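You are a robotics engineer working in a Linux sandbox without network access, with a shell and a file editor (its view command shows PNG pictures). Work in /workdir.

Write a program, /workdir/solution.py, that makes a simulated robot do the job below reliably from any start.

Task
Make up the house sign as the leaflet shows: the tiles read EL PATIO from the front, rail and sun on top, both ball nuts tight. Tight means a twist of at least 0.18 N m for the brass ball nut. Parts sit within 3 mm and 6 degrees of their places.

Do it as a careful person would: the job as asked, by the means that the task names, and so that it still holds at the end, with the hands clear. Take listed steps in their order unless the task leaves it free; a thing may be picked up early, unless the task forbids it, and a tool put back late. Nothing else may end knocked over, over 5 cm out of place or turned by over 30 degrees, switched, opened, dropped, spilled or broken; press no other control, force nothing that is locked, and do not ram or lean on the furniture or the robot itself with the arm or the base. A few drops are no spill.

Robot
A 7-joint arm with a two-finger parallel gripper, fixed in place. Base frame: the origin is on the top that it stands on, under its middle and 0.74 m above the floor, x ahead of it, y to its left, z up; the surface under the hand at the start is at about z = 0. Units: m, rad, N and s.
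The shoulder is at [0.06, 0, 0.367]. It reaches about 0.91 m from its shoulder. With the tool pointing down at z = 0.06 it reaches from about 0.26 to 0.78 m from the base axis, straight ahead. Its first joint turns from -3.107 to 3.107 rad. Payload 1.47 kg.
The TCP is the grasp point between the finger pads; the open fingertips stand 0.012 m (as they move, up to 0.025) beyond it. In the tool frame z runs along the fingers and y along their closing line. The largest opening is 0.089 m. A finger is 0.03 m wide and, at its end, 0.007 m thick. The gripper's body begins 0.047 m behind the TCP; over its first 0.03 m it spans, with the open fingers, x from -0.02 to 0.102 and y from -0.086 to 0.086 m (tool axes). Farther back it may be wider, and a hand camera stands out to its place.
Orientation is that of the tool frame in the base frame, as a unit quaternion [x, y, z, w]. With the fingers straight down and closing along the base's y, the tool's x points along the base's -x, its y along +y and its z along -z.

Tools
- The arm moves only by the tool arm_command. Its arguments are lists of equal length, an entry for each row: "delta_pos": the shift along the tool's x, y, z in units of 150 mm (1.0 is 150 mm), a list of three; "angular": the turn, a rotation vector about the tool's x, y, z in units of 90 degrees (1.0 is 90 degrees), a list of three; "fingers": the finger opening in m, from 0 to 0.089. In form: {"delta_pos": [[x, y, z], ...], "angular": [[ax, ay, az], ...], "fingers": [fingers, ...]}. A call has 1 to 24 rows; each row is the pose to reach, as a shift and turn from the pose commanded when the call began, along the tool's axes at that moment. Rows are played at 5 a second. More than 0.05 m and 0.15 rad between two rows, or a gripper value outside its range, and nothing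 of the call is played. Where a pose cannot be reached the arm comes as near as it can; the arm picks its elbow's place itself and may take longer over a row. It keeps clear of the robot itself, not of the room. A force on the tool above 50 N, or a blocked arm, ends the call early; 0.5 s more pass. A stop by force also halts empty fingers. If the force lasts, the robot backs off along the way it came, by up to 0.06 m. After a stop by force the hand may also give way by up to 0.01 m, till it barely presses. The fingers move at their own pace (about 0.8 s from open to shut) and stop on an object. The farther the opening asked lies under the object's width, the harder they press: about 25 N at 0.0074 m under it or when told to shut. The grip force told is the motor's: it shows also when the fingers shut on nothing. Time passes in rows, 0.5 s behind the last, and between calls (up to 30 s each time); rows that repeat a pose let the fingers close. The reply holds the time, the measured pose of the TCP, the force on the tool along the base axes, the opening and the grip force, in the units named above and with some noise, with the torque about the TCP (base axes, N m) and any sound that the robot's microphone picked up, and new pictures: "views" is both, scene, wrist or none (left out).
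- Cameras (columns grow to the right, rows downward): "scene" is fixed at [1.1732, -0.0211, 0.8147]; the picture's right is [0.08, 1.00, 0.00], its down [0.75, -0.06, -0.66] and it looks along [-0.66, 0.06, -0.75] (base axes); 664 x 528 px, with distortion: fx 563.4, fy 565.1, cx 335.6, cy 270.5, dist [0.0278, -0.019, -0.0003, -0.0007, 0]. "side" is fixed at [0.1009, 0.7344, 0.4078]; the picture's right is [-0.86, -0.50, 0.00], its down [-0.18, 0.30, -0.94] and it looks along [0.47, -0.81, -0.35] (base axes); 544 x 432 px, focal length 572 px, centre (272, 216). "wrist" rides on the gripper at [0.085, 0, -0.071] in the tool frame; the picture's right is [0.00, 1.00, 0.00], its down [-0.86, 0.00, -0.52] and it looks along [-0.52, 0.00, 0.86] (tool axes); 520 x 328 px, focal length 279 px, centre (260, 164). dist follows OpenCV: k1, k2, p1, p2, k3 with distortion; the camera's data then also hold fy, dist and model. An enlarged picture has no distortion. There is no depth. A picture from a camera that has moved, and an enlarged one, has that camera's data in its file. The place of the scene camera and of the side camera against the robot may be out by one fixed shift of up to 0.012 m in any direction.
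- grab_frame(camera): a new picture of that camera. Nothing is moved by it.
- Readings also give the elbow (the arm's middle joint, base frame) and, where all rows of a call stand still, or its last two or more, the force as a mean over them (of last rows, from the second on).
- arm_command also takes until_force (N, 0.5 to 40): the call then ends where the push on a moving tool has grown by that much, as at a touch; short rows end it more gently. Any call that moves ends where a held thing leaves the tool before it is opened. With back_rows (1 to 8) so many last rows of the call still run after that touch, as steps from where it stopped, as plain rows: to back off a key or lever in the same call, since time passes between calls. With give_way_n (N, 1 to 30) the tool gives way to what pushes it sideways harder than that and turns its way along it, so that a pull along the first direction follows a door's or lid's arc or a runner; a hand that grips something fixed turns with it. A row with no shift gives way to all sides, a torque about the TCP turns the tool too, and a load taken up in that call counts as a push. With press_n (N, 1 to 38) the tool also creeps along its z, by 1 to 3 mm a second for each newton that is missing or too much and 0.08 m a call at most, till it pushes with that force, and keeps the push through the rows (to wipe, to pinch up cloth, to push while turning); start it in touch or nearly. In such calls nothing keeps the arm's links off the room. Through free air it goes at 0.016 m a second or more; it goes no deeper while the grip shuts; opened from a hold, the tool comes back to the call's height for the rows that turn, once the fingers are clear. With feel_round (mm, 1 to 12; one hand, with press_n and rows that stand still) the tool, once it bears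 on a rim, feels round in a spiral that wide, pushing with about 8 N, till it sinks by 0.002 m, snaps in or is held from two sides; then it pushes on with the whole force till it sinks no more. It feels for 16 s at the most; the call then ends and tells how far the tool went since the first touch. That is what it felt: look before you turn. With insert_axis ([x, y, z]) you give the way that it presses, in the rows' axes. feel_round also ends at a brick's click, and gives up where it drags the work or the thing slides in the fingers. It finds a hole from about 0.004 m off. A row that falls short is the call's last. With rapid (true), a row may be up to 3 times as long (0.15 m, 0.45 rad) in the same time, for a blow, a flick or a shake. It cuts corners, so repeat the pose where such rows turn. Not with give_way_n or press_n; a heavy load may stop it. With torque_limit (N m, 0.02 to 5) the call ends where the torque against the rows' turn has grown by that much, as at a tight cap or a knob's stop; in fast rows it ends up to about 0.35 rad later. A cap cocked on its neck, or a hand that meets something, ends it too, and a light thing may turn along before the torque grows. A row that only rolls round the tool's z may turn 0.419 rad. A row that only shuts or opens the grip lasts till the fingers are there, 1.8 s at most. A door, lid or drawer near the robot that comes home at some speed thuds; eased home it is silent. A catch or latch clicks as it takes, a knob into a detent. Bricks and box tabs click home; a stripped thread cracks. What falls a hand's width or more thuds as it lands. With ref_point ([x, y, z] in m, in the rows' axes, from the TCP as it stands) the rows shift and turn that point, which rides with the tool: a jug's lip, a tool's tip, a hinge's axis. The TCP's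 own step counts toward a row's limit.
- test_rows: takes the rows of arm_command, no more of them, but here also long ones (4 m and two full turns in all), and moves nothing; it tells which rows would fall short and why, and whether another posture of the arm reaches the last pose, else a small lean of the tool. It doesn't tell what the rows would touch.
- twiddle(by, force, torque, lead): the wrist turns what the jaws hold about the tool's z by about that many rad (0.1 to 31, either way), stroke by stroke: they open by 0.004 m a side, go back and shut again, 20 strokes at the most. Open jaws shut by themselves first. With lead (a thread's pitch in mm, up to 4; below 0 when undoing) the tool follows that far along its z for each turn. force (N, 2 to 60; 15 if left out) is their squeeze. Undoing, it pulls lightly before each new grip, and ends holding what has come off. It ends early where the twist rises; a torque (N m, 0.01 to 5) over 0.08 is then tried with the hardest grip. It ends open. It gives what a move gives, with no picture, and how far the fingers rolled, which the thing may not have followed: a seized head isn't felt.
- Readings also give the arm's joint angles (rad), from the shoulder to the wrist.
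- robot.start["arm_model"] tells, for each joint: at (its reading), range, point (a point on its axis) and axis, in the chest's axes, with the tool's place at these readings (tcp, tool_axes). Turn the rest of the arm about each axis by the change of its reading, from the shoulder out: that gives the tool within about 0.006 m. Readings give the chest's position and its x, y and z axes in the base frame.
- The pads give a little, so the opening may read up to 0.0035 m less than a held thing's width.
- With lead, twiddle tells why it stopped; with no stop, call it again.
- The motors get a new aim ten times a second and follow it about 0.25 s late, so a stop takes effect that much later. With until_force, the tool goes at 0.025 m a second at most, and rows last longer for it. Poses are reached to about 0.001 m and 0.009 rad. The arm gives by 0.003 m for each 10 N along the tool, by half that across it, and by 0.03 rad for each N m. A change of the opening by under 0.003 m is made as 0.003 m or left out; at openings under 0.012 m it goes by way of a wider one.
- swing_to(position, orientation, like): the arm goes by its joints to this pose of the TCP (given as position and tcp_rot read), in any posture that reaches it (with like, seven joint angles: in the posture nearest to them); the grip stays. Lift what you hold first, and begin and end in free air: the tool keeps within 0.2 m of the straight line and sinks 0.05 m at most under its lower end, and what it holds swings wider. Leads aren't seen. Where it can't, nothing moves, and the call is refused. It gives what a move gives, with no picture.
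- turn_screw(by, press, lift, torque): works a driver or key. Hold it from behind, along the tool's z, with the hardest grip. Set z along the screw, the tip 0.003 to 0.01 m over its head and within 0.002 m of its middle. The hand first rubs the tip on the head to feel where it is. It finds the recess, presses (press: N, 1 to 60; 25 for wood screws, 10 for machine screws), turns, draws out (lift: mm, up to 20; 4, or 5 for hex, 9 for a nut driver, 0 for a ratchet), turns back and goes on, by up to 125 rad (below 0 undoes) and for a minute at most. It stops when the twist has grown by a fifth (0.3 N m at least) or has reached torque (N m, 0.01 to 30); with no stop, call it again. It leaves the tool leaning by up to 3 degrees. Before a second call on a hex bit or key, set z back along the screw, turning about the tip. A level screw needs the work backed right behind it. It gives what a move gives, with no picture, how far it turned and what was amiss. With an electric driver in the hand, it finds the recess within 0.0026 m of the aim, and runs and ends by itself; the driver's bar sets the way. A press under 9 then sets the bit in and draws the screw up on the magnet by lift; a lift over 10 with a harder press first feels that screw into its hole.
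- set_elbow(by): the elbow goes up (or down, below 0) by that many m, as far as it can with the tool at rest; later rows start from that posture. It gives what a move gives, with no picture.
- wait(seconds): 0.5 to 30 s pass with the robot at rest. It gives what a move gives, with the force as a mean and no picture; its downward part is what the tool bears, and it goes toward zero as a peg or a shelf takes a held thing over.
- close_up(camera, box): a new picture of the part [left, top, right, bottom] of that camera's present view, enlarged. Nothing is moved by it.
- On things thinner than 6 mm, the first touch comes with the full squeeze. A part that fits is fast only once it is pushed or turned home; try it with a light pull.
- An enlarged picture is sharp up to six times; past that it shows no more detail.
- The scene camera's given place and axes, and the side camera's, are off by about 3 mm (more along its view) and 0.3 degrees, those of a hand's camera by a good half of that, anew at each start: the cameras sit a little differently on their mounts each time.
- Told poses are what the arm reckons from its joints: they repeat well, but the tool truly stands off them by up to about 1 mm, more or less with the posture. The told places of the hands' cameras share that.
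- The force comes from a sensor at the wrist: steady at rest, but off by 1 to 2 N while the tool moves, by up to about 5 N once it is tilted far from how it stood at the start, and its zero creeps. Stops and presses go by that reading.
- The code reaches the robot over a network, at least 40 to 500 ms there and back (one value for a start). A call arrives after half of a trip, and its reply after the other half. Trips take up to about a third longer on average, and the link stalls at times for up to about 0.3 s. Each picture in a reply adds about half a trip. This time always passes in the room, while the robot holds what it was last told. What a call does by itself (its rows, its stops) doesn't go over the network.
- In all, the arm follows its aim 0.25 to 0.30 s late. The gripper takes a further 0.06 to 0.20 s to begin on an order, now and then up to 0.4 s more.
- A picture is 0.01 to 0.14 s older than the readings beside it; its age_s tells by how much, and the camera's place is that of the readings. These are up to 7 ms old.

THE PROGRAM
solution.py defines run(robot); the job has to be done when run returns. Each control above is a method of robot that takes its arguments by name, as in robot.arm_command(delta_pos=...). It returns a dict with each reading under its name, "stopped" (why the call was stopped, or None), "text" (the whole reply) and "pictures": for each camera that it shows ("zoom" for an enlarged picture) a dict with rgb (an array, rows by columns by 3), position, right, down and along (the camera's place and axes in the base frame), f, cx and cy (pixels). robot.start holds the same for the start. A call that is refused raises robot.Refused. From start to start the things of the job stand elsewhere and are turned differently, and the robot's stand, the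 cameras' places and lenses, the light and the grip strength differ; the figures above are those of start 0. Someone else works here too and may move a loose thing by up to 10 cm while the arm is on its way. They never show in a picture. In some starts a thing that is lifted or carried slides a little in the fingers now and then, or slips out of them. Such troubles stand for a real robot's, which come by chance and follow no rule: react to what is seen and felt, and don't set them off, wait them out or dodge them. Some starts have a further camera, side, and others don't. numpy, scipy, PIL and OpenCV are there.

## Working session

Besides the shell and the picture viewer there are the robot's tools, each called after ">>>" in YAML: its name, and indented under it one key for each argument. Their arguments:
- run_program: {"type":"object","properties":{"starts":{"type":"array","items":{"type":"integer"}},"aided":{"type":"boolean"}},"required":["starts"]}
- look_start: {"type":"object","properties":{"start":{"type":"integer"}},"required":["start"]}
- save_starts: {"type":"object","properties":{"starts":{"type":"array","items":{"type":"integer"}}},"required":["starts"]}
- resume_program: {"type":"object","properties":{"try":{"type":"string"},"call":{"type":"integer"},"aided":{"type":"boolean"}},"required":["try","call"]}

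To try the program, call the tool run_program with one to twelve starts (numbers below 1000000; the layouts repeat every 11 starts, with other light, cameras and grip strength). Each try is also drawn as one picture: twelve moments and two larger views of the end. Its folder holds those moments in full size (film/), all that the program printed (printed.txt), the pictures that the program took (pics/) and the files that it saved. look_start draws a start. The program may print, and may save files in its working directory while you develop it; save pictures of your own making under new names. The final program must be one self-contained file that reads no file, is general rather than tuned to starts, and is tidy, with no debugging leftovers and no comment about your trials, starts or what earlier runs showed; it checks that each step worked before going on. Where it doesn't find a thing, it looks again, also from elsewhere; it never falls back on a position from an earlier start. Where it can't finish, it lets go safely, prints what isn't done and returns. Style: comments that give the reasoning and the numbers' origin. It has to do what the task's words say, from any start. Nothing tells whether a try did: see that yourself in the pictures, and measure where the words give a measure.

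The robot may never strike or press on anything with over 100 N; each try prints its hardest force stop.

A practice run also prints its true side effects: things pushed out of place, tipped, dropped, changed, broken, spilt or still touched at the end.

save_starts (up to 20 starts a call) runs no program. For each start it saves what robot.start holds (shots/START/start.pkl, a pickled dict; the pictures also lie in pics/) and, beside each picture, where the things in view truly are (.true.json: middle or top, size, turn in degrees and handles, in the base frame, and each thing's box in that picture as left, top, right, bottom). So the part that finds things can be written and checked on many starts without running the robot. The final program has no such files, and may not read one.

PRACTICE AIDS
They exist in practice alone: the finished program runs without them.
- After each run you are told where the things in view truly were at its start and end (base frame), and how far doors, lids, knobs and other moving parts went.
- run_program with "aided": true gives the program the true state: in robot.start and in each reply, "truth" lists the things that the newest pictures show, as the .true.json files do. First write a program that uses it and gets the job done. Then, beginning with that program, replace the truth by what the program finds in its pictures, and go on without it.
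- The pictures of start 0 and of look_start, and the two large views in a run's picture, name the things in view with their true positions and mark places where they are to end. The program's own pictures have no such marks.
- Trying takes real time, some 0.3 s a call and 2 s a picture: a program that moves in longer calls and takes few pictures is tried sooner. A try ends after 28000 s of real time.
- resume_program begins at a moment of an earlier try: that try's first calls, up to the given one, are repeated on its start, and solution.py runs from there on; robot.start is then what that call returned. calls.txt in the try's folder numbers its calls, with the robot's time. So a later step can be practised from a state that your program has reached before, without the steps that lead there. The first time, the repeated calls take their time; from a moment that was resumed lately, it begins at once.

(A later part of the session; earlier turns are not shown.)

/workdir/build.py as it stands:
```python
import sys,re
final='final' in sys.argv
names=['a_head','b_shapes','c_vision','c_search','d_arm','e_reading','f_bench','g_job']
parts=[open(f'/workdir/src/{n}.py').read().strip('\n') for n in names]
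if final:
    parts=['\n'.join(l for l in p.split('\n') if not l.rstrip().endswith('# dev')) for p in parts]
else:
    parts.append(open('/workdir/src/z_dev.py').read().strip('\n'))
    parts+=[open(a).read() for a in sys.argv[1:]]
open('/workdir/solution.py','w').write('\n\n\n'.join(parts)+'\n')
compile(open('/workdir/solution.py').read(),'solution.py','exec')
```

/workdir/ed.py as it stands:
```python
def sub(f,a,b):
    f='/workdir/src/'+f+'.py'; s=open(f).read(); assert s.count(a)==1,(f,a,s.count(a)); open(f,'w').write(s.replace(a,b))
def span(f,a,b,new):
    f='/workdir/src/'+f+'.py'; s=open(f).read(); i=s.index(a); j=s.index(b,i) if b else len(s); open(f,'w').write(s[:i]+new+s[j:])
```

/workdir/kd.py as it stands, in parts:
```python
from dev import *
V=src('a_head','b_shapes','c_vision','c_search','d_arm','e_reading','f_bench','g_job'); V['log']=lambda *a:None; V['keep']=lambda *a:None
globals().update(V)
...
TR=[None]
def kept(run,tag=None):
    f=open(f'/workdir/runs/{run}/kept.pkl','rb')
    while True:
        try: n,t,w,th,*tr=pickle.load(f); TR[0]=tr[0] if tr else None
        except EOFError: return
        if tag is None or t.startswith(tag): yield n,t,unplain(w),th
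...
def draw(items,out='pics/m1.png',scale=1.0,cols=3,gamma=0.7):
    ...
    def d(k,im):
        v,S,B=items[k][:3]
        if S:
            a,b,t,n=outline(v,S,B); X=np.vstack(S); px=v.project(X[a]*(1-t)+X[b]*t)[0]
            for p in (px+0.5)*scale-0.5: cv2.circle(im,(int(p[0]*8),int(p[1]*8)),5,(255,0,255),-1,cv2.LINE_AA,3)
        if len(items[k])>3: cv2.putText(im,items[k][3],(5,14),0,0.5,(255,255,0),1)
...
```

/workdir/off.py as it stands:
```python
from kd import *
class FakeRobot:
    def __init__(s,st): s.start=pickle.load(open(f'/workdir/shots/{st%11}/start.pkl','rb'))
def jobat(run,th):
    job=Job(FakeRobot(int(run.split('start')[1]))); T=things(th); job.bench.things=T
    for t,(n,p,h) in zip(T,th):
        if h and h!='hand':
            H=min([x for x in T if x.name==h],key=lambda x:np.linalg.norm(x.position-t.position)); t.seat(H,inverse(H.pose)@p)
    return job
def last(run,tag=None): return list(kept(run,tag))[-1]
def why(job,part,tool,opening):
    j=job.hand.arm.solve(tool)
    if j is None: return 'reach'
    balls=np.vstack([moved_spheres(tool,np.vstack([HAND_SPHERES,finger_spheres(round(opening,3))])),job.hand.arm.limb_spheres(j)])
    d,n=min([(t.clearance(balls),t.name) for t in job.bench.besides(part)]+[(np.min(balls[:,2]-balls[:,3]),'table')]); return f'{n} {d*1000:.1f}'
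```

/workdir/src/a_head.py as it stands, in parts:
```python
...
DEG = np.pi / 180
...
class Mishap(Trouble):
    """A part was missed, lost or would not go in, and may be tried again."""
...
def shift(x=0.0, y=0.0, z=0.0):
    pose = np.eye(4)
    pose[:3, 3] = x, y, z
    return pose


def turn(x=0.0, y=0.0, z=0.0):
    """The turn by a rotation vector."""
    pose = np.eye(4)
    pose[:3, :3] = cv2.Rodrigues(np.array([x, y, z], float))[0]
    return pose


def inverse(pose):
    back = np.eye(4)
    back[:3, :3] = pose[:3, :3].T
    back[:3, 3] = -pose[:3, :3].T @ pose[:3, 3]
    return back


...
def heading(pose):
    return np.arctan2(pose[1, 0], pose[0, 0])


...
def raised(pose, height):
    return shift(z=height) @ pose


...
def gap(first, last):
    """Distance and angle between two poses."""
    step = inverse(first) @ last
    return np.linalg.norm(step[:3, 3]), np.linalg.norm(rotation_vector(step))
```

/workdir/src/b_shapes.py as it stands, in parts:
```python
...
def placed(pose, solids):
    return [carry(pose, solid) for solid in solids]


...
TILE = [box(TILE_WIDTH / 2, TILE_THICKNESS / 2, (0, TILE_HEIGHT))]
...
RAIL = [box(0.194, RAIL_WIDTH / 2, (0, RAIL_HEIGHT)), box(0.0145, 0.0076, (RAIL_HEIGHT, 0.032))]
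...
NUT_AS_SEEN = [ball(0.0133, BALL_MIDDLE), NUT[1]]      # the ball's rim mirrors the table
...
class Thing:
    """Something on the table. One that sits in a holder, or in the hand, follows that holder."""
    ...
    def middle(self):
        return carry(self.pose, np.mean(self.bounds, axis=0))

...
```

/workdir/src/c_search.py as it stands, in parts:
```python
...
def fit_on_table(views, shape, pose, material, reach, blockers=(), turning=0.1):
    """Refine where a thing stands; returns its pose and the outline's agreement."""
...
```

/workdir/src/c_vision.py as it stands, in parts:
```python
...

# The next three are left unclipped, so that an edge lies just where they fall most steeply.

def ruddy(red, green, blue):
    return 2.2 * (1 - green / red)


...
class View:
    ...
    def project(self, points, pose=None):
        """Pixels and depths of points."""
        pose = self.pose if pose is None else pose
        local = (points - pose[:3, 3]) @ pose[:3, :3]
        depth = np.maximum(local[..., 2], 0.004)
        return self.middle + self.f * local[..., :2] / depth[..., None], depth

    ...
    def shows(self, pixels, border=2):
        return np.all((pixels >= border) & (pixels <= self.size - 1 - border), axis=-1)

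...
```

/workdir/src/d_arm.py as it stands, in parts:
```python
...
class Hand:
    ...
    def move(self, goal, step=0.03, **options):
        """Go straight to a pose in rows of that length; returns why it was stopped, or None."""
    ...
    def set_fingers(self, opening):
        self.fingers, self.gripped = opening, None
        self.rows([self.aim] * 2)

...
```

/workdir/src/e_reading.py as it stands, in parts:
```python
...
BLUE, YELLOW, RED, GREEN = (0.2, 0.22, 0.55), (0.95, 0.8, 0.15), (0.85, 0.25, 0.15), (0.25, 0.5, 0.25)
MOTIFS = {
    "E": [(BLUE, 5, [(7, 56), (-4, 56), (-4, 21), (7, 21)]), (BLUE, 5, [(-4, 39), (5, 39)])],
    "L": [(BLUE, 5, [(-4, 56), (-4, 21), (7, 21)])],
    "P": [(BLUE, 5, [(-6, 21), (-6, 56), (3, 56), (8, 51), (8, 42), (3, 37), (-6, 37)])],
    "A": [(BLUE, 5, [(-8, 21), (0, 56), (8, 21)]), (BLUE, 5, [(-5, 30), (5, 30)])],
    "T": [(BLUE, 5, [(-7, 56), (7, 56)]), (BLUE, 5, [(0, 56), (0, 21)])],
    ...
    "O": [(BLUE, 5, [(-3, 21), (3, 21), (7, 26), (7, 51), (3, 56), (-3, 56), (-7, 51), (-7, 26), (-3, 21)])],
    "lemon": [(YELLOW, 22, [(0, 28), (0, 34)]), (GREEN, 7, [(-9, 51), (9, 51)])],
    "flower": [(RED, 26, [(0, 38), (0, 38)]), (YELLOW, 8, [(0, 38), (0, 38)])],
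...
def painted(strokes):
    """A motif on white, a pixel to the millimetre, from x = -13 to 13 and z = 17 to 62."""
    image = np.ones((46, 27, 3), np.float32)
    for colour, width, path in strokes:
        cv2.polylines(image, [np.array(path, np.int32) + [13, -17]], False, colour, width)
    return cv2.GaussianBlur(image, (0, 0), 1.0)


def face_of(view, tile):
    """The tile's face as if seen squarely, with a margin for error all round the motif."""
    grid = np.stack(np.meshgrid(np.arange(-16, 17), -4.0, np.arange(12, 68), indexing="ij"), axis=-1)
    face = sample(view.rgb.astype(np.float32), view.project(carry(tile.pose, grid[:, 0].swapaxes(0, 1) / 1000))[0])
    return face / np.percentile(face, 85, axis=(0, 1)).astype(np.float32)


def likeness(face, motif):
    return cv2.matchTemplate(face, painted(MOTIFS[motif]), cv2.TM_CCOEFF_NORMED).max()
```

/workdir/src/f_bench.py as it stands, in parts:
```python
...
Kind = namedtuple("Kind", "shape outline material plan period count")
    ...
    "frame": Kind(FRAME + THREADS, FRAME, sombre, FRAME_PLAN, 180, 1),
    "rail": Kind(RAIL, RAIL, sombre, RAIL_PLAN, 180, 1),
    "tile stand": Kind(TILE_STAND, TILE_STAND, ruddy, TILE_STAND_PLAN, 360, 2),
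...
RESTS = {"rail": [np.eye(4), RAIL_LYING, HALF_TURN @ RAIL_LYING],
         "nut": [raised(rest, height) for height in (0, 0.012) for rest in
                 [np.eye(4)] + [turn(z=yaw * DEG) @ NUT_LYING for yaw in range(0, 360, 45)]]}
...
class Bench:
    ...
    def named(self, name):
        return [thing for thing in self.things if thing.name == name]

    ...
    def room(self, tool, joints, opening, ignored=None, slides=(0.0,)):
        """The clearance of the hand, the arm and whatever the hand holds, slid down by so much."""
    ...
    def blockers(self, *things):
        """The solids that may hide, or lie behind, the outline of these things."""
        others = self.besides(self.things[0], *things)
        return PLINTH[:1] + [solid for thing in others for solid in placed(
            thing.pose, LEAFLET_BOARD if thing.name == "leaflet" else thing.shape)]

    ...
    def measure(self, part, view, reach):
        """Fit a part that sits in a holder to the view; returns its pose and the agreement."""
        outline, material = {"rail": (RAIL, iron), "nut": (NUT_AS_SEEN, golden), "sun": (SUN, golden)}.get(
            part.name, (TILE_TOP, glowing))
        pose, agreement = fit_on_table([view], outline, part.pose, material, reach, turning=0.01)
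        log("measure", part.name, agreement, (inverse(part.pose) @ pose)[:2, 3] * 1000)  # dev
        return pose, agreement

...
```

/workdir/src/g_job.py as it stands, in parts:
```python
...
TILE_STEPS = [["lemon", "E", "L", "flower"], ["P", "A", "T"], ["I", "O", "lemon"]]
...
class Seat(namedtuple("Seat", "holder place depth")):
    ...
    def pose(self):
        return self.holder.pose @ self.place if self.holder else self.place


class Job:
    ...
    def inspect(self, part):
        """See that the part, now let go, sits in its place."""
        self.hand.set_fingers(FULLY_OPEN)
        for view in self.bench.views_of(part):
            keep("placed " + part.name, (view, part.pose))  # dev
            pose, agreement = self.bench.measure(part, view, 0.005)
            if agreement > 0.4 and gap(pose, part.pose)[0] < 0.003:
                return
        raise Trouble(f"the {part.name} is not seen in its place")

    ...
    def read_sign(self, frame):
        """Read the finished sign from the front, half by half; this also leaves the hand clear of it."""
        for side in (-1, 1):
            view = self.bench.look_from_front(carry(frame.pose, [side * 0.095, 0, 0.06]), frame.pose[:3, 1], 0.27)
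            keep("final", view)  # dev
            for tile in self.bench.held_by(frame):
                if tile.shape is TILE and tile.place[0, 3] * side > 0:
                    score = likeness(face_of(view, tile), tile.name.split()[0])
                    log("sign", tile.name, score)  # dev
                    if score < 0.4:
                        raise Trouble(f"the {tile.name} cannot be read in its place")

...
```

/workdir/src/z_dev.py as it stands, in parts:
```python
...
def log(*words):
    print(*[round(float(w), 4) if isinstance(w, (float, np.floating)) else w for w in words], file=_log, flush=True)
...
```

View /workdir/pics/m1.png

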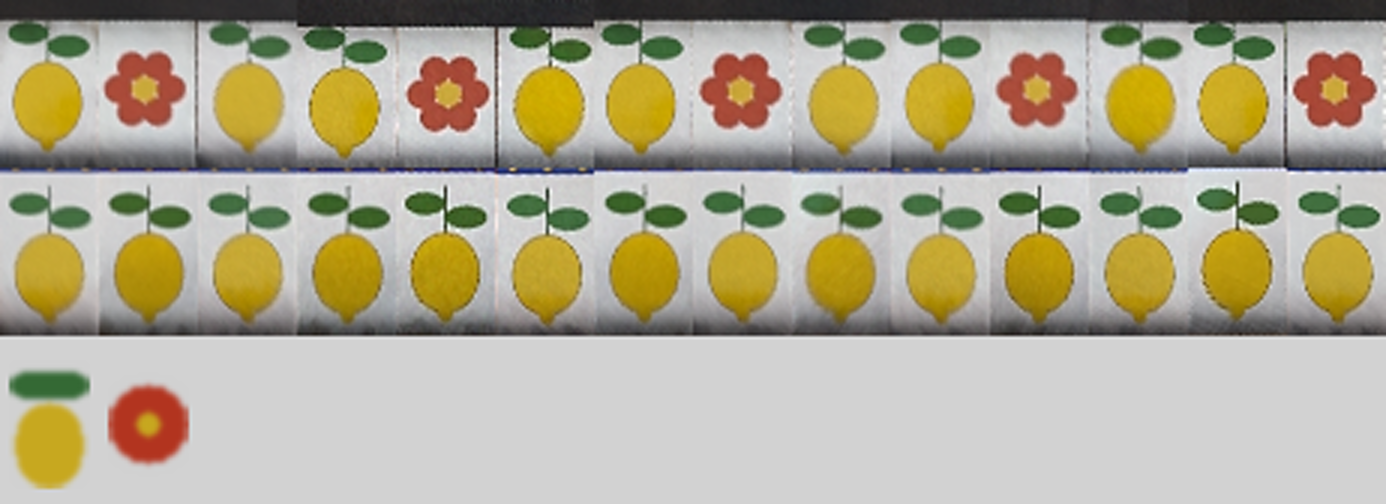

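```bash
cd /workdir && python3 - <<'E'
from ed import *
sub('e_reading','''    "lemon": [(YELLOW, 22, [(0, 28), (0, 34)]), (GREEN, 7, [(-9, 51), (9, 51)])],''','''    "lemon": [(YELLOW, 22, [(0, 30), (0, 35)]), (GREEN, 6, [(-10, 55), (-4, 55)]), (GREEN, 6, [(3, 51), (10, 51)])],''')
sub('e_reading','''z = 17 to 62."""
    image = np.ones((46, 27, 3)''','''z = 17 to 58, short of the rail."""
    image = np.ones((42, 27, 3)''')
sub('e_reading','np.arange(12, 68)','np.arange(12, 64)')
sub('c_vision','''# The next three are left''','''# The next four are left''')
sub('c_vision','''def ruddy(''','''def dusky(red, green, blue):
    """Iron against anything else."""
    return 1.3 * (1 - red)


def ruddy(''')
sub('f_bench','"rail": (RAIL, iron)','"rail": (RAIL, dusky)')
E
cat > t_a.py <<'E'
from off import *
import glob
runs=[r[5:] for r in sorted(glob.glob('runs/01[345]*'))]
S={}
for run in runs[-10:]:
    for n,t,v,th in kept(run,'final'):
        for name,p,h in th:
            if name.endswith(' tile'):
                T=Thing(name,TILE,p); m=name.split()[0]
                if v.shows(v.project(T.middle)[0],60): f=face_of(v,T); S.setdefault(m,[]).append((likeness(f,m),max(likeness(f,o) for o in MOTIFS if o!=m)))
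for m,s in S.items(): s=np.array(s); print(m,len(s),s[:,0].min().round(2),(s[:,0]-s[:,1]).min().round(2))
w=list(chain(*TILE_STEPS))
for run in runs:
    F=[f[:52] for n,t,f,th in kept(run,'face')][:10]
    if F:
        sc=np.array([[likeness(np.ascontiguousarray(f),m) for m in MOTIFS] for f in F]); s=np.sort(sc,1); print(run,''.join(list(MOTIFS)[i][0] for i in sc.argmax(1)),s[:,-1].min().round(2),(s[:,-1]-s[:,-2]).min().round(2),end=' | ')
print()
it=[]
for run in ('014_start34','015_start38'):
    for n,t,(views,p),th in kept(run,'settle rail'):
        job=jobat(run,th); rail,=job.bench.named('rail')
        for m in (sombre,dusky):
            fits=[fit_on_table(views,RAIL,p@r,m,0.015,job.bench.blockers(rail)) for r in RESTS['rail']]; print(run,m.__name__,np.round([f[1] for f in fits],2))
        if run=='014_start34': it+=[(v,placed(f[0],RAIL),[]) for v in views for f in fits]
draw(it,scale=1.0,cols=3)
E
python3 t_a.py
```

```text
P 6 0.81 0.13
lemon 11 0.85 0.53
E 6 0.88 0.1
flower 6 0.82 0.33
L 6 0.89 0.09
A 11 0.82 0.34
T 5 0.88 0.11
O 5 0.83 0.34
I 5 0.86 0.06
013_start33 LAOlIPlETf 0.76 0.06 | 013_start34 LAOlIPlETf 0.78 0.07 | 013_start35 PlETfLAOlI 0.77 0.04 | 013_start36 PlETfLAOlI 0.74 0.05 | 013_start38 LAOlIPlETf 0.78 0.04 | 013_start39 LAOlIPlETf 0.77 0.06 | 013_start40 LAOlIPlETf 0.8 0.08 | 013_start41 LAOlIPlETf 0.78 0.08 | 013_start42 LAOlIPlETf 0.78 0.08 | 013_start43 PlETfLAOlI 0.78 0.08 | 013_start48 LAOlIPlETf 0.77 0.05 | 013_start49 LAOlIPlETf 0.77 0.08 | 014_start34 LAOlIPlETf 0.78 0.07 | 014_start38 LAOlIPlETf 0.78 0.04 | 014_start43 PlETfLAOlI 0.77 0.09 | 015_start10 PlETfLAOlI 0.76 0.06 | 015_start33 LAOlIPlETf 0.77 0.07 | 015_start34 LAOlIPlETf 0.79 0.07 | 015_start38 LAOlIPlETf 0.78 0.03 | 015_start39 LAOlIPlETf 0.76 0.06 | 015_start49 LAOlIPlETf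 0.77 0.08 | 
014_start34 sombre [0.66 0.72 0.65]
014_start34 dusky [0.6  0.87 0.76]
015_start38 sombre [0.81 0.44 0.44]
015_start38 dusky [0.87 0.45 0.42]
```

View /workdir/pics/m1.png

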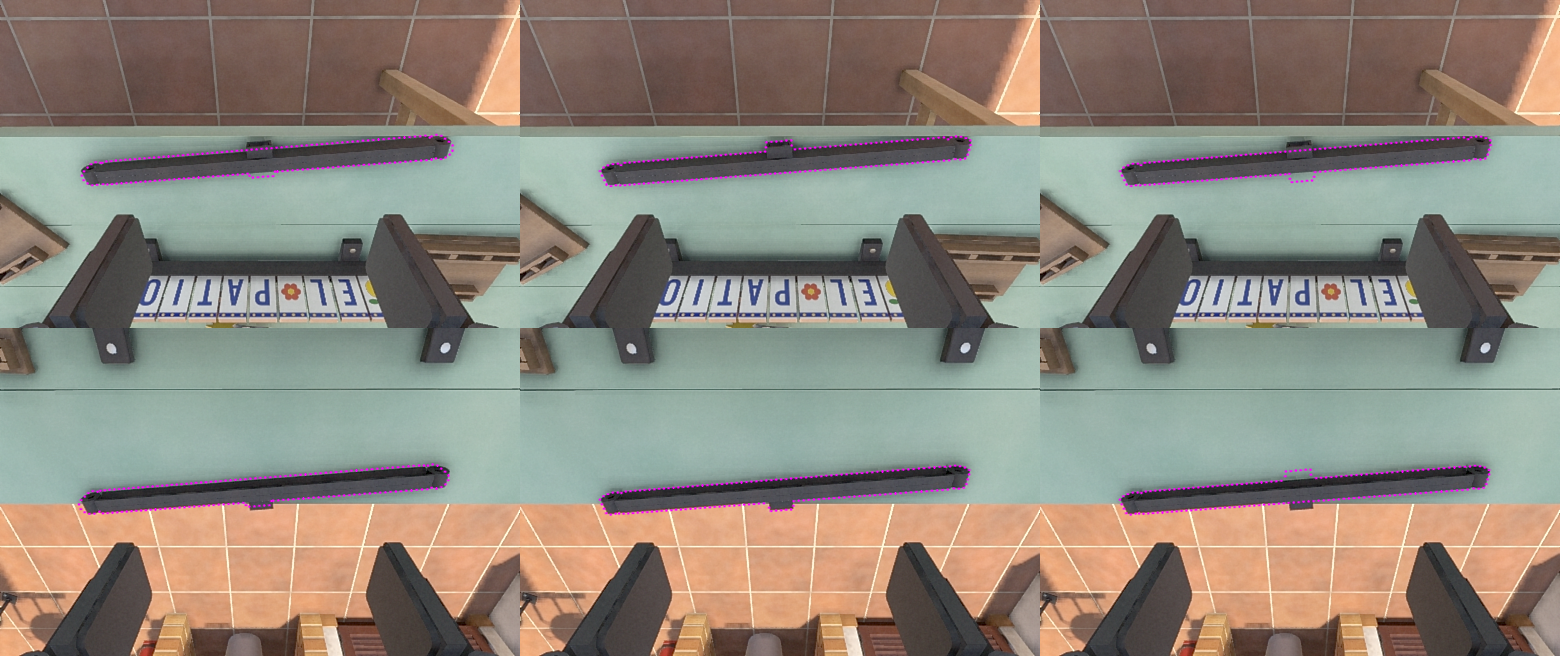

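```bash
cd /workdir && cat > t_a.py <<'E'
from off import *
import glob
runs=[r[5:] for r in sorted(glob.glob('runs/01[1345]*'))]
E={}
for run in runs:
    for n,t,(views,p),th in kept(run,'refine rail'):
        job=jobat(run,th); rail,=job.bench.named('rail')
        nxt=[k for k in kept(run,'shut rail')]
        if not nxt or TR[0] is None: continue
        tr=[t for t in TR[0] if t['name']=='top rail']
        break
    else: continue
    o=run
    for m in (sombre,dusky):
        q,a=fit_on_table(views,RAIL,p,m,0.008,job.bench.blockers(rail)); E.setdefault(m.__name__,[]).append(np.r_[a,q[:2,3]*1000,heading(q)/DEG])
    E.setdefault('h',[]).append(heading(q))
A,B=np.array(E['sombre']),np.array(E['dusky']); h=np.array(E['h']); d=B-A
print(len(A),A[:,0].min(),A[:,0].mean(),B[:,0].min(),B[:,0].mean())
loc=np.c_[d[:,1]*np.cos(h)+d[:,2]*np.sin(h),-d[:,1]*np.sin(h)+d[:,2]*np.cos(h),d[:,3]]; print(loc.mean(0),loc.std(0))
E
python3 t_a.py; grep -h "TRUE HELD top rail" runs/01[1345]*/log.txt | grep "0.016\]" | sed -E 's/.*err \[(.*)\] yaw.*/\1/' | awk '{a+=$1;b+=$2;c+=$1*$1;d+=$2*$2;n++} END{print n,a/n,b/n,sqrt(c/n),sqrt(d/n)}'
```

```text
27 0.7017248520749226 0.9085831200063749 0.7289930940835962 0.9242370879854026
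[0.0082 0.1682 0.0011] [0.2773 0.0314 0.0086]
19 0.210526 -0.405263 1.25363 1.38697
```

```bash
cd /workdir && python3 - <<'E'
from ed import *
sub('f_bench','Kind(RAIL, RAIL, sombre,','Kind(RAIL, RAIL, dusky,')
sub('g_job','if score < 0.4:','if score < 0.6:')
sub('g_job','if agreement > 0.4 and gap(pose, part.pose)[0] < 0.003:','if agreement > 0.4 and gap(pose, part.pose)[0] < 0.0035:')
E
cat > x_drop.py <<'E'
_rng = np.random.default_rng(int(_time.time()))
_dropped = []
_lift = Job.lift
def _lift2(self, part):
    _lift(self, part)
    if part.name in ("rail", "nut") and part not in _dropped:
        _dropped.append(part); hand = self.hand; p = part.pose; g = hand.gripped
        if part.name == "rail":
            frame, = self.bench.named("frame"); s = 1 if (p[:3, 1] @ frame.pose[:3, 1]) * _rng.choice([-1, -1, 1]) > 0 else -1
            goal = shift(*(frame.pose[:3, 1] * 0.01)) @ raised(p, -0.06) @ turn(x=s * 40 * DEG)
        else:
            a = _rng.uniform(0, 6.28); goal = shift(*p[:3, 3]) @ turn(0.4 * np.cos(a), 0.4 * np.sin(a)) @ shift(*-p[:3, 3]) @ p
            if self.bench.room(goal @ inverse(part.place), hand.joints, 0.04) < 0.01: goal = p
        log("DROP", part.name)
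        hand.move(goal @ inverse(part.place)); hand.set_fingers(0.05); hand.move(raised(hand.aim, 0.04)); hand.set_fingers(0.0); raise Mishap("TEST drop")
Job.lift = _lift2
def _no_tiles(self, frame):
    self.to_do = self.to_do[10:]
Job.set_tiles = _no_tiles
Job.read_sign = lambda self, frame: None
def _no_tighten(self, nut): pass
Job.tighten = _no_tighten
_bring = Job.bring
Job.bring = lambda self, part, seats: None if part.name == "sun" else _bring(self, part, seats)
Bench.read_tiles = lambda self, wanted: None
E
python3 build.py x_drop.py
```

```text
(no output)
```

>>> run_program:
  starts: [0,1,2,3,4,5]
  aided: true

```text
start 0: the program ran to its end; ended at 414 s after 247 calls; force stops 0; side effects: none; picture: runs/016_start0/film.png
truly, at the start (base frame, m): lemon tile middle [0.787, -0.217, 0.05], turned 150.0 degrees; letter e tile middle [0.303, 0.238, 0.05], turned 147.0 degrees; letter l tile middle [0.854, -0.151, 0.05], turned 150.0 degrees; flower tile middle [0.276, 0.149, 0.05], turned 147.0 degrees; letter p tile middle [0.388, 0.184, 0.05], turned 147.0 degrees; letter a tile middle [0.811, -0.126, 0.05], turned 150.0 degrees; letter t tile middle [0.318, 0.122, 0.05], turned 147.0 degrees; letter i tile middle [0.744, -0.192, 0.05], turned 150.0 degrees; letter o tile middle [0.767, -0.101, 0.05], turned 150.0 degrees; lemon tile middle [0.345, 0.211, 0.05], turned 147.0 degrees; top rail middle [0.509, 0.16, 0.016], turned 134.0 degrees; sun crest middle [0.368, -0.041, 0.044], turned 107.0 degrees; brass ball nut middle [0.575, -0.337, 0.022], turned 173.0 degrees; brass ball nut middle [0.221, 0.114, 0.022], turned 166.0 degrees; tile stand middle [0.321, 0.173, 0.013], turned 147.0 degrees
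truly, at the end (base frame, m): lemon tile middle [0.787, -0.217, 0.05], turned 150.0 degrees; letter e tile middle [0.303, 0.238, 0.05], turned 147.0 degrees; letter l tile middle [0.854, -0.151, 0.05], turned 150.0 degrees; flower tile middle [0.276, 0.149, 0.05], turned 147.0 degrees; letter p tile middle [0.388, 0.184, 0.05], turned 147.0 degrees; letter a tile middle [0.811, -0.126, 0.05], turned 150.0 degrees; letter t tile middle [0.318, 0.122, 0.05], turned 147.0 degrees; letter i tile middle [0.744, -0.192, 0.05], turned 150.0 degrees; letter o tile middle [0.767, -0.101, 0.05], turned 150.0 degrees; lemon tile middle [0.345, 0.211, 0.05], turned 147.0 degrees; top rail middle [0.516, -0.02, 0.105], turned 135.0 degrees; sun crest middle [0.368, -0.041, 0.044], turned 107.0 degrees; brass ball nut middle [0.66, -0.165, 0.135], turned 161.0 degrees; brass ball nut middle [0.244, 0.131, 0.022], turned 158.0 degrees; tile stand middle [0.321, 0.173, 0.013], turned 147.0 degrees; crest stand middle [0.368, -0.041, 0.013], turned 107.0 degrees
The rail is tried again: TEST drop.
The nut is tried again: TEST drop.
The nut is tried again: TEST drop.
Stopped: there is no way to grip the nut. Not done: nut, sun.
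real 302 cpu 47 calls 246

start 1: the program ran to its end; ended at 292 s after 151 calls; force stops 0; side effects: none; picture: runs/016_start1/film.png
truly, at the start (base frame, m): lemon tile middle [0.675, -0.263, 0.05], turned 132.0 degrees; letter e tile middle [0.215, 0.362, 0.05], turned 167.0 degrees; letter l tile middle [0.759, -0.221, 0.05], turned 132.0 degrees; flower tile middle [0.219, 0.268, 0.05], turned 167.0 degrees; letter p tile middle [0.312, 0.339, 0.05], turned 167.0 degrees; letter a tile middle [0.725, -0.184, 0.05], turned 132.0 degrees; letter t tile middle [0.267, 0.257, 0.05], turned 167.0 degrees; letter i tile middle [0.641, -0.226, 0.05], turned 132.0 degrees; letter o tile middle [0.691, -0.147, 0.05], turned 132.0 degrees; lemon tile middle [0.264, 0.35, 0.05], turned 167.0 degrees; top rail middle [0.611, 0.118, 0.016], turned 139.0 degrees; sun crest middle [0.372, -0.031, 0.044], turned 121.0 degrees; brass ball nut middle [0.595, -0.258, 0.022], turned 147.0 degrees; brass ball nut middle [0.184, 0.087, 0.022], turned 130.0 degrees; house sign leaflet middle [0.352, -0.287, 0.133], turned 126.0 degrees; crest stand middle [0.372, -0.031, 0.013], turned 121.0 degrees
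truly, at the end (base frame, m): lemon tile middle [0.675, -0.262, 0.05], turned 132.0 degrees; letter e tile middle [0.215, 0.362, 0.05], turned 167.0 degrees; letter l tile middle [0.759, -0.221, 0.05], turned 132.0 degrees; flower tile middle [0.219, 0.268, 0.05], turned 167.0 degrees; letter p tile middle [0.312, 0.339, 0.05], turned 167.0 degrees; letter a tile middle [0.725, -0.184, 0.05], turned 132.0 degrees; letter t tile middle [0.267, 0.257, 0.05], turned 167.0 degrees; letter i tile middle [0.642, -0.225, 0.05], turned 132.0 degrees; letter o tile middle [0.692, -0.146, 0.05], turned 132.0 degrees; lemon tile middle [0.264, 0.35, 0.05], turned 167.0 degrees; top rail middle [0.481, 0.014, 0.105], turned -45.0 degrees; sun crest middle [0.372, -0.031, 0.044], turned 121.0 degrees; brass ball nut middle [0.544, -0.222, 0.013], turned -144.0 degrees; brass ball nut middle [0.184, 0.087, 0.022], turned 130.0 degrees; house sign leaflet middle [0.352, -0.287, 0.133], turned 126.0 degrees; tile stand middle [0.692, -0.214, 0.013], turned 132.0 degrees
The rail is tried again: TEST drop.
The nut is tried again: TEST drop.
Stopped: there is no way to pick up the fallen nut. Not done: nut, nut, sun.
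real 229 cpu 44 calls 150

start 2: the program ran to its end; ended at 479 s after 275 calls; force stops 0; side effects: none; picture: runs/016_start2/film.png
truly, at the start (base frame, m): lemon tile middle [0.749, -0.301, 0.05], turned 152.0 degrees; letter e tile middle [0.301, 0.284, 0.05], turned 126.0 degrees; letter l tile middle [0.814, -0.234, 0.05], turned 152.0 degrees; flower tile middle [0.243, 0.211, 0.05], turned 126.0 degrees; letter p tile middle [0.36, 0.204, 0.05], turned 126.0 degrees; letter a tile middle [0.77, -0.21, 0.05], turned 152.0 degrees; letter t tile middle [0.273, 0.171, 0.05], turned 126.0 degrees; letter i tile middle [0.705, -0.277, 0.05], turned 152.0 degrees; letter o tile middle [0.726, -0.186, 0.05], turned 152.0 degrees; lemon tile middle [0.331, 0.244, 0.05], turned 126.0 degrees; top rail middle [0.63, 0.066, 0.016], turned 140.0 degrees; sun crest middle [0.416, -0.038, 0.044], turned 152.0 degrees; brass ball nut middle [0.564, -0.379, 0.022], turned 172.0 degrees; brass ball nut middle [0.381, 0.081, 0.022], turned 138.0 degrees; house sign leaflet middle [0.285, -0.247, 0.133], turned 137.0 degrees
truly, at the end (base frame, m): lemon tile middle [0.749, -0.301, 0.05], turned 152.0 degrees; letter e tile middle [0.301, 0.284, 0.05], turned 126.0 degrees; letter l tile middle [0.813, -0.234, 0.05], turned 152.0 degrees; flower tile middle [0.243, 0.211, 0.05], turned 126.0 degrees; letter p tile middle [0.36, 0.204, 0.05], turned 126.0 degrees; letter a tile middle [0.77, -0.21, 0.05], turned 152.0 degrees; letter t tile middle [0.273, 0.171, 0.05], turned 126.0 degrees; letter i tile middle [0.705, -0.277, 0.05], turned 152.0 degrees; letter o tile middle [0.725, -0.186, 0.05], turned 152.0 degrees; lemon tile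 middle [0.331, 0.244, 0.05], turned 126.0 degrees; top rail middle [0.551, -0.056, 0.105], turned 135.0 degrees; sun crest middle [0.416, -0.038, 0.044], turned 152.0 degrees; brass ball nut middle [0.737, -0.152, 0.016], turned -94.0 degrees; brass ball nut middle [0.381, 0.081, 0.022], turned 138.0 degrees; tile stand middle [0.748, -0.25, 0.013], turned 152.0 degrees; crest stand middle [0.416, -0.038, 0.013], turned 152.0 degrees
The rail is tried again: TEST drop.
The nut is tried again: TEST drop.
Stopped: the nut is not seen in its place. Not done: nut, nut, sun.
real 363 cpu 28 calls 275

start 3: the program ran to its end; ended at 232 s after 118 calls; force stops 0; side effects: none; picture: runs/016_start3/film.png
truly, at the start (base frame, m): lemon tile middle [0.7, -0.258, 0.05], turned 143.0 degrees; letter e tile middle [0.244, 0.295, 0.05], turned 142.0 degrees; letter l tile middle [0.774, -0.201, 0.05], turned 143.0 degrees; flower tile middle [0.209, 0.209, 0.05], turned 142.0 degrees; letter p tile middle [0.323, 0.234, 0.05], turned 142.0 degrees; letter a tile middle [0.734, -0.171, 0.05], turned 143.0 degrees; letter t tile middle [0.248, 0.178, 0.05], turned 142.0 degrees; letter i tile middle [0.66, -0.228, 0.05], turned 143.0 degrees; letter o tile middle [0.694, -0.141, 0.05], turned 143.0 degrees; lemon tile middle [0.284, 0.265, 0.05], turned 142.0 degrees; top rail middle [0.562, 0.136, 0.016], turned 130.0 degrees; sun crest middle [0.374, -0.002, 0.044], turned 108.0 degrees; brass ball nut middle [0.618, -0.279, 0.022], turned 40.0 degrees; brass ball nut middle [0.195, 0.009, 0.022], turned 109.0 degrees; crest stand middle [0.374, -0.002, 0.013], turned 108.0 degrees; tile stand middle [0.256, 0.229, 0.013], turned 142.0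 degrees
truly, at the end (base frame, m): lemon tile middle [0.7, -0.258, 0.05], turned 143.0 degrees; letter e tile middle [0.244, 0.295, 0.05], turned 142.0 degrees; letter l tile middle [0.774, -0.201, 0.05], turned 143.0 degrees; flower tile middle [0.209, 0.209, 0.05], turned 142.0 degrees; letter p tile middle [0.323, 0.234, 0.05], turned 142.0 degrees; letter a tile middle [0.734, -0.171, 0.05], turned 143.0 degrees; letter t tile middle [0.248, 0.178, 0.05], turned 142.0 degrees; letter i tile middle [0.66, -0.228, 0.05], turned 143.0 degrees; letter o tile middle [0.694, -0.141, 0.05], turned 143.0 degrees; lemon tile middle [0.284, 0.265, 0.05], turned 142.0 degrees; top rail middle [0.516, -0.021, 0.105], turned 135.0 degrees; sun crest middle [0.374, -0.002, 0.044], turned 108.0 degrees; brass ball nut middle [0.595, -0.298, 0.013], turned -74.0 degrees; brass ball nut middle [0.195, 0.009, 0.022], turned 109.0 degrees; tile stand middle [0.707, -0.207, 0.013], turned 143.0 degrees; house sign leaflet middle [0.342, -0.24, 0.133], turned 132.0 degrees
The rail is tried again: TEST drop.
The nut is tried again: TEST drop.
Stopped: there is no way to pick up the fallen nut. Not done: nut, nut, sun.
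real 198 cpu 43 calls 118

start 4: the program ran to its end; ended at 451 s after 245 calls; force stops 0; side effects: none; picture: runs/016_start4/film.png
truly, at the start (base frame, m): lemon tile middle [0.695, -0.327, 0.05], turned 100.0 degrees; letter e tile middle [0.268, 0.235, 0.05], turned 126.0 degrees; letter l tile middle [0.788, -0.337, 0.05], turned 100.0 degrees; flower tile middle [0.211, 0.162, 0.05], turned 126.0 degrees; letter p tile middle [0.328, 0.155, 0.05], turned 126.0 degrees; letter a tile middle [0.779, -0.287, 0.05], turned 100.0 degrees; letter t tile middle [0.24, 0.121, 0.05], turned 126.0 degrees; letter i tile middle [0.687, -0.278, 0.05], turned 100.0 degrees; letter o tile middle [0.771, -0.238, 0.05], turned 100.0 degrees; lemon tile middle [0.298, 0.195, 0.05], turned 126.0 degrees; top rail middle [0.556, 0.047, 0.016], turned 133.0 degrees; sun crest middle [0.37, -0.063, 0.044], turned 128.0 degrees; brass ball nut middle [0.549, -0.314, 0.022], turned 47.0 degrees; brass ball nut middle [0.148, 0.058, 0.022], turned 141.0 degrees; tile stand middle [0.262, 0.168, 0.013], turned 126.0 degrees; crest stand middle [0.37, -0.063, 0.013], turned 128.0 degrees
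truly, at the end (base frame, m): lemon tile middle [0.695, -0.327, 0.05], turned 100.0 degrees; letter e tile middle [0.268, 0.235, 0.05], turned 126.0 degrees; letter l tile middle [0.788, -0.337, 0.05], turned 100.0 degrees; flower tile middle [0.211, 0.162, 0.05], turned 126.0 degrees; letter p tile middle [0.328, 0.155, 0.05], turned 126.0 degrees; letter a tile middle [0.779, -0.287, 0.05], turned 100.0 degrees; letter t tile middle [0.24, 0.121, 0.05], turned 126.0 degrees; letter i tile middle [0.687, -0.278, 0.05], turned 100.0 degrees; letter o tile middle [0.771, -0.238, 0.05], turned 100.0 degrees; lemon tile middle [0.298, 0.195, 0.05], turned 126.0 degrees; top rail middle [0.481, -0.057, 0.105], turned 135.0 degrees; sun crest middle [0.37, -0.063, 0.044], turned 128.0 degrees; brass ball nut middle [0.625, -0.201, 0.135], turned -58.0 degrees; brass ball nut middle [0.18, -0.049, 0.013], turned 163.0 degrees; crest stand middle [0.37, -0.063, 0.013], turned 128.0 degrees; house sign leaflet middle [0.274, -0.276, 0.133], turned 130.0 degrees
The rail is tried again: TEST drop.
The nut is tried again: TEST drop.
The nut is tried again: TEST drop.
Stopped: there is no way to pick up the fallen nut. Not done: nut, sun.
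real 368 cpu 83 calls 245

start 5: the program ran to its end; ended at 249 s after 149 calls; force stops 0; side effects: none; picture: runs/016_start5/film.png
truly, at the start (base frame, m): lemon tile middle [0.719, -0.29, 0.05], turned 102.0 degrees; letter e tile middle [0.306, 0.172, 0.05], turned 148.0 degrees; letter l tile middle [0.812, -0.295, 0.05], turned 102.0 degrees; flower tile middle [0.28, 0.082, 0.05], turned 148.0 degrees; letter p tile middle [0.391, 0.119, 0.05], turned 148.0 degrees; letter a tile middle [0.802, -0.246, 0.05], turned 102.0 degrees; letter t tile middle [0.323, 0.056, 0.05], turned 148.0 degrees; letter i tile middle [0.708, -0.241, 0.05], turned 102.0 degrees; letter o tile middle [0.791, -0.198, 0.05], turned 102.0 degrees; lemon tile middle [0.349, 0.146, 0.05], turned 148.0 degrees; top rail middle [0.555, 0.056, 0.016], turned -49.0 degrees; sun crest middle [0.397, -0.088, 0.044], turned 143.0 degrees; brass ball nut middle [0.628, -0.358, 0.022], turned 133.0 degrees; brass ball nut middle [0.253, -0.082, 0.022], turned 132.0 degrees; house sign leaflet middle [0.395, -0.343, 0.133], turned 129.0 degrees; crest stand middle [0.397, -0.088, 0.013], turned 143.0 degrees
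truly, at the end (base frame, m): lemon tile middle [0.719, -0.29, 0.05], turned 102.0 degrees; letter e tile middle [0.306, 0.172, 0.05], turned 148.0 degrees; letter l tile middle [0.812, -0.295, 0.05], turned 102.0 degrees; flower tile middle [0.28, 0.082, 0.05], turned 148.0 degrees; letter p tile middle [0.391, 0.119, 0.05], turned 148.0 degrees; letter a tile middle [0.802, -0.246, 0.05], turned 102.0 degrees; letter t tile middle [0.323, 0.056, 0.05], turned 148.0 degrees; letter i tile middle [0.708, -0.241, 0.05], turned 102.0 degrees; letter o tile middle [0.791, -0.198, 0.05], turned 102.0 degrees; lemon tile middle [0.349, 0.146, 0.05], turned 148.0 degrees; top rail middle [0.516, -0.092, 0.105], turned -45.0 degrees; sun crest middle [0.397, -0.088, 0.044], turned 143.0 degrees; brass ball nut middle [0.66, -0.331, 0.013], turned 112.0 degrees; brass ball nut middle [0.253, -0.082, 0.022], turned 132.0 degrees; tile stand middle [0.758, -0.256, 0.013], turned 102.0 degrees; house sign leaflet middle [0.395, -0.343, 0.133], turned 129.0 degrees
The rail is tried again: TEST drop.
The nut is tried again: TEST drop.
Stopped: there is no way to pick up the fallen nut. Not done: nut, nut, sun.
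real 216 cpu 39 calls 149
```

```bash
cd /workdir && cat > t_a.py <<'E'
from off import *
it=[]
for s in range(6):
    run=f'016_start{s}'
    K=list(kept(run,'settle nut'))
    L=[l for l in open(f'runs/{run}/log.txt') if l.startswith('settle nut')]
    for (n,t,(views,p),th),l in zip(K,L):
        job=jobat(run,th); b=job.bench; nut=min(b.named('nut'),key=lambda n:gap(n.pose,p)[0])
        fits=[fit_on_table(views,NUT_AS_SEEN,p@r,golden,0.015,b.blockers(nut)) for r in RESTS['nut']]
        q,a=max(fits,key=lambda f:f[1]); nut.place=q
        print(run,round(a,2),nut.middle.round(3),q[:3,2].round(2))
        it+=[(v,placed(q,NUT_AS_SEEN),[],f'{s} {a:.2f}') for v in views[1:2]]
draw(it,scale=0.7,cols=4)
E
python3 t_a.py; for s in 0 1 2 3 4 5; do echo == $s; grep -h "^settle nut\|^grip nut\|^DROP nut\|^again nut" runs/016_start$s/log.txt | sed -E 's/settle nut \[[^]]*\]/settle/' | cut -c1-120; done
```

```text
016_start0 0.9 [ 0.621 -0.41   0.013] [-0.28  0.95  0.12]
016_start0 0.8 [ 0.622 -0.41   0.022] [0. 0. 1.]
016_start0 0.89 [0.245 0.131 0.022] [0. 0. 1.]
016_start1 0.84 [ 0.543 -0.224  0.013] [-0.04  0.99  0.12]
016_start2 0.94 [ 0.623 -0.465  0.013] [-0.97  0.2   0.12]
016_start2 0.79 [ 0.624 -0.466  0.022] [0. 0. 1.]
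016_start3 0.82 [ 0.596 -0.299  0.013] [-0.99  0.03  0.12]
016_start4 0.86 [ 0.519 -0.321  0.013] [-0.94 -0.32  0.12]
016_start4 0.83 [ 0.535 -0.297  0.013] [ 0.76 -0.64  0.12]
016_start4 0.88 [ 0.557 -0.32   0.022] [0. 0. 1.]
016_start4 0.91 [ 0.182 -0.049  0.013] [0.22 0.97 0.12]
016_start5 0.87 [ 0.66  -0.331  0.013] [0.81 0.57 0.12]
== 0
grip nut [3.1416 0.     0.    ] [0.     0.     0.0318] 0.028 [ 0.6612 -0.1649  0.114 ]
DROP nut
again nut 0.9203 [ 0.623 -0.403] 0.0
settle [ 0.621  -0.4101  0.0131] [-0.2792  0.9525  0.1219]
grip nut [2.7207 0.     1.5708] [-0.0177  0.      0.03  ] 0.028 [ 0.621  -0.4101  0.    ]
again nut 0.9446 [ 0.623 -0.412] 0.0
settle [ 0.6219 -0.4102  0.0215] [0. 0. 1.]
grip nut [3.1416 0.     0.    ] [0.     0.     0.0318] 0.028 [ 0.6612 -0.1649  0.114 ]
grip nut [ 2.8316  1.1729 -0.2477] [0.0003 0.0003 0.0317] 0.028 [0.3725 0.1234 0.114 ]
DROP nut
again nut 0.1961 [0.239 0.121] 0.0
again nut 0.9723 [0.245 0.133] 0.0
settle [0.2452 0.1314 0.0215] [0. 0. 1.]
== 1
grip nut [3.0345 0.8131 0.    ] [-0.      0.      0.0318] 0.028 [ 0.6248 -0.1316  0.114 ]
DROP nut
again nut 0.9899 [ 0.557 -0.226] 0.0
settle [ 0.5431 -0.2241  0.0131] [-0.0403  0.9917  0.1219]
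== 2
grip nut [3.1416 0.     0.    ] [0.     0.     0.0318] 0.028 [ 0.6968 -0.2012  0.114 ]
DROP nut
again nut 0.9498 [ 0.62  -0.472] 0.0
settle [ 0.623  -0.4645  0.0131] [-0.9726  0.1981  0.1219]
grip nut [2.7207 0.     1.5708] [-0.0177  0.      0.03  ] 0.028 [ 0.623  -0.4645  0.    ]
again nut 0.9619 [ 0.623 -0.466] 0.0
settle [ 0.6237 -0.4661  0.0215] [0. 0. 1.]
grip nut [3.1296 0.     0.2738] [-0.0005  0.      0.0317] 0.028 [ 0.6968 -0.2012  0.114 ]
== 3
grip nut [2.2214 2.2214 0.    ] [-0.      0.      0.0318] 0.028 [ 0.6611 -0.1653  0.114 ]
DROP nut
again nut 0.9868 [ 0.599 -0.31 ] 0.0
settle [ 0.5957 -0.2987  0.0131] [-0.992   0.0316  0.1219]
== 4
grip nut [3.1416 0.     0.    ] [0.     0.     0.0318] 0.028 [ 0.6259 -0.2001  0.114 ]
DROP nut
again nut 0.9882 [ 0.527 -0.331] 0.0
settle [ 0.5194 -0.3214  0.0131] [-0.9403 -0.3177  0.1219]
grip nut [1.2986 1.2986 1.1489] [-0.0134  0.      0.0231] 0.043 [ 0.5178 -0.2824  0.0105]
again nut 0.9179 [ 0.545 -0.304] 0.0
settle [ 0.5352 -0.2968  0.0131] [ 0.7581 -0.6406  0.1219]
grip nut [2.7207 0.     1.5708] [-0.0177  0.      0.03  ] 0.028 [ 0.5552 -0.3168  0.    ]
again nut 0.9383 [ 0.557 -0.322] 0.0
settle [ 0.557  -0.3196  0.0215] [0. 0. 1.]
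grip nut [3.1416 0.     0.    ] [0.     0.     0.0318] 0.028 [ 0.6259 -0.2001  0.114 ]
grip nut [ 3.0345 -0.     -0.8131] [0.0074 0.     0.0418] 0.028 [0.3371 0.0881 0.114 ]
DROP nut
again nut 0.8839 [ 0.191  -0.0339] 0.0
settle [ 0.1819 -0.0494  0.0131] [0.2183 0.9682 0.1219]
== 5
grip nut [3.1416 0.     0.    ] [0.     0.     0.0318] 0.028 [ 0.6603 -0.236   0.114 ]
DROP nut
again nut 0.9331 [ 0.668 -0.331] 0.0
settle [ 0.6604 -0.3308  0.0131] [0.8138 0.5682 0.1219]
```

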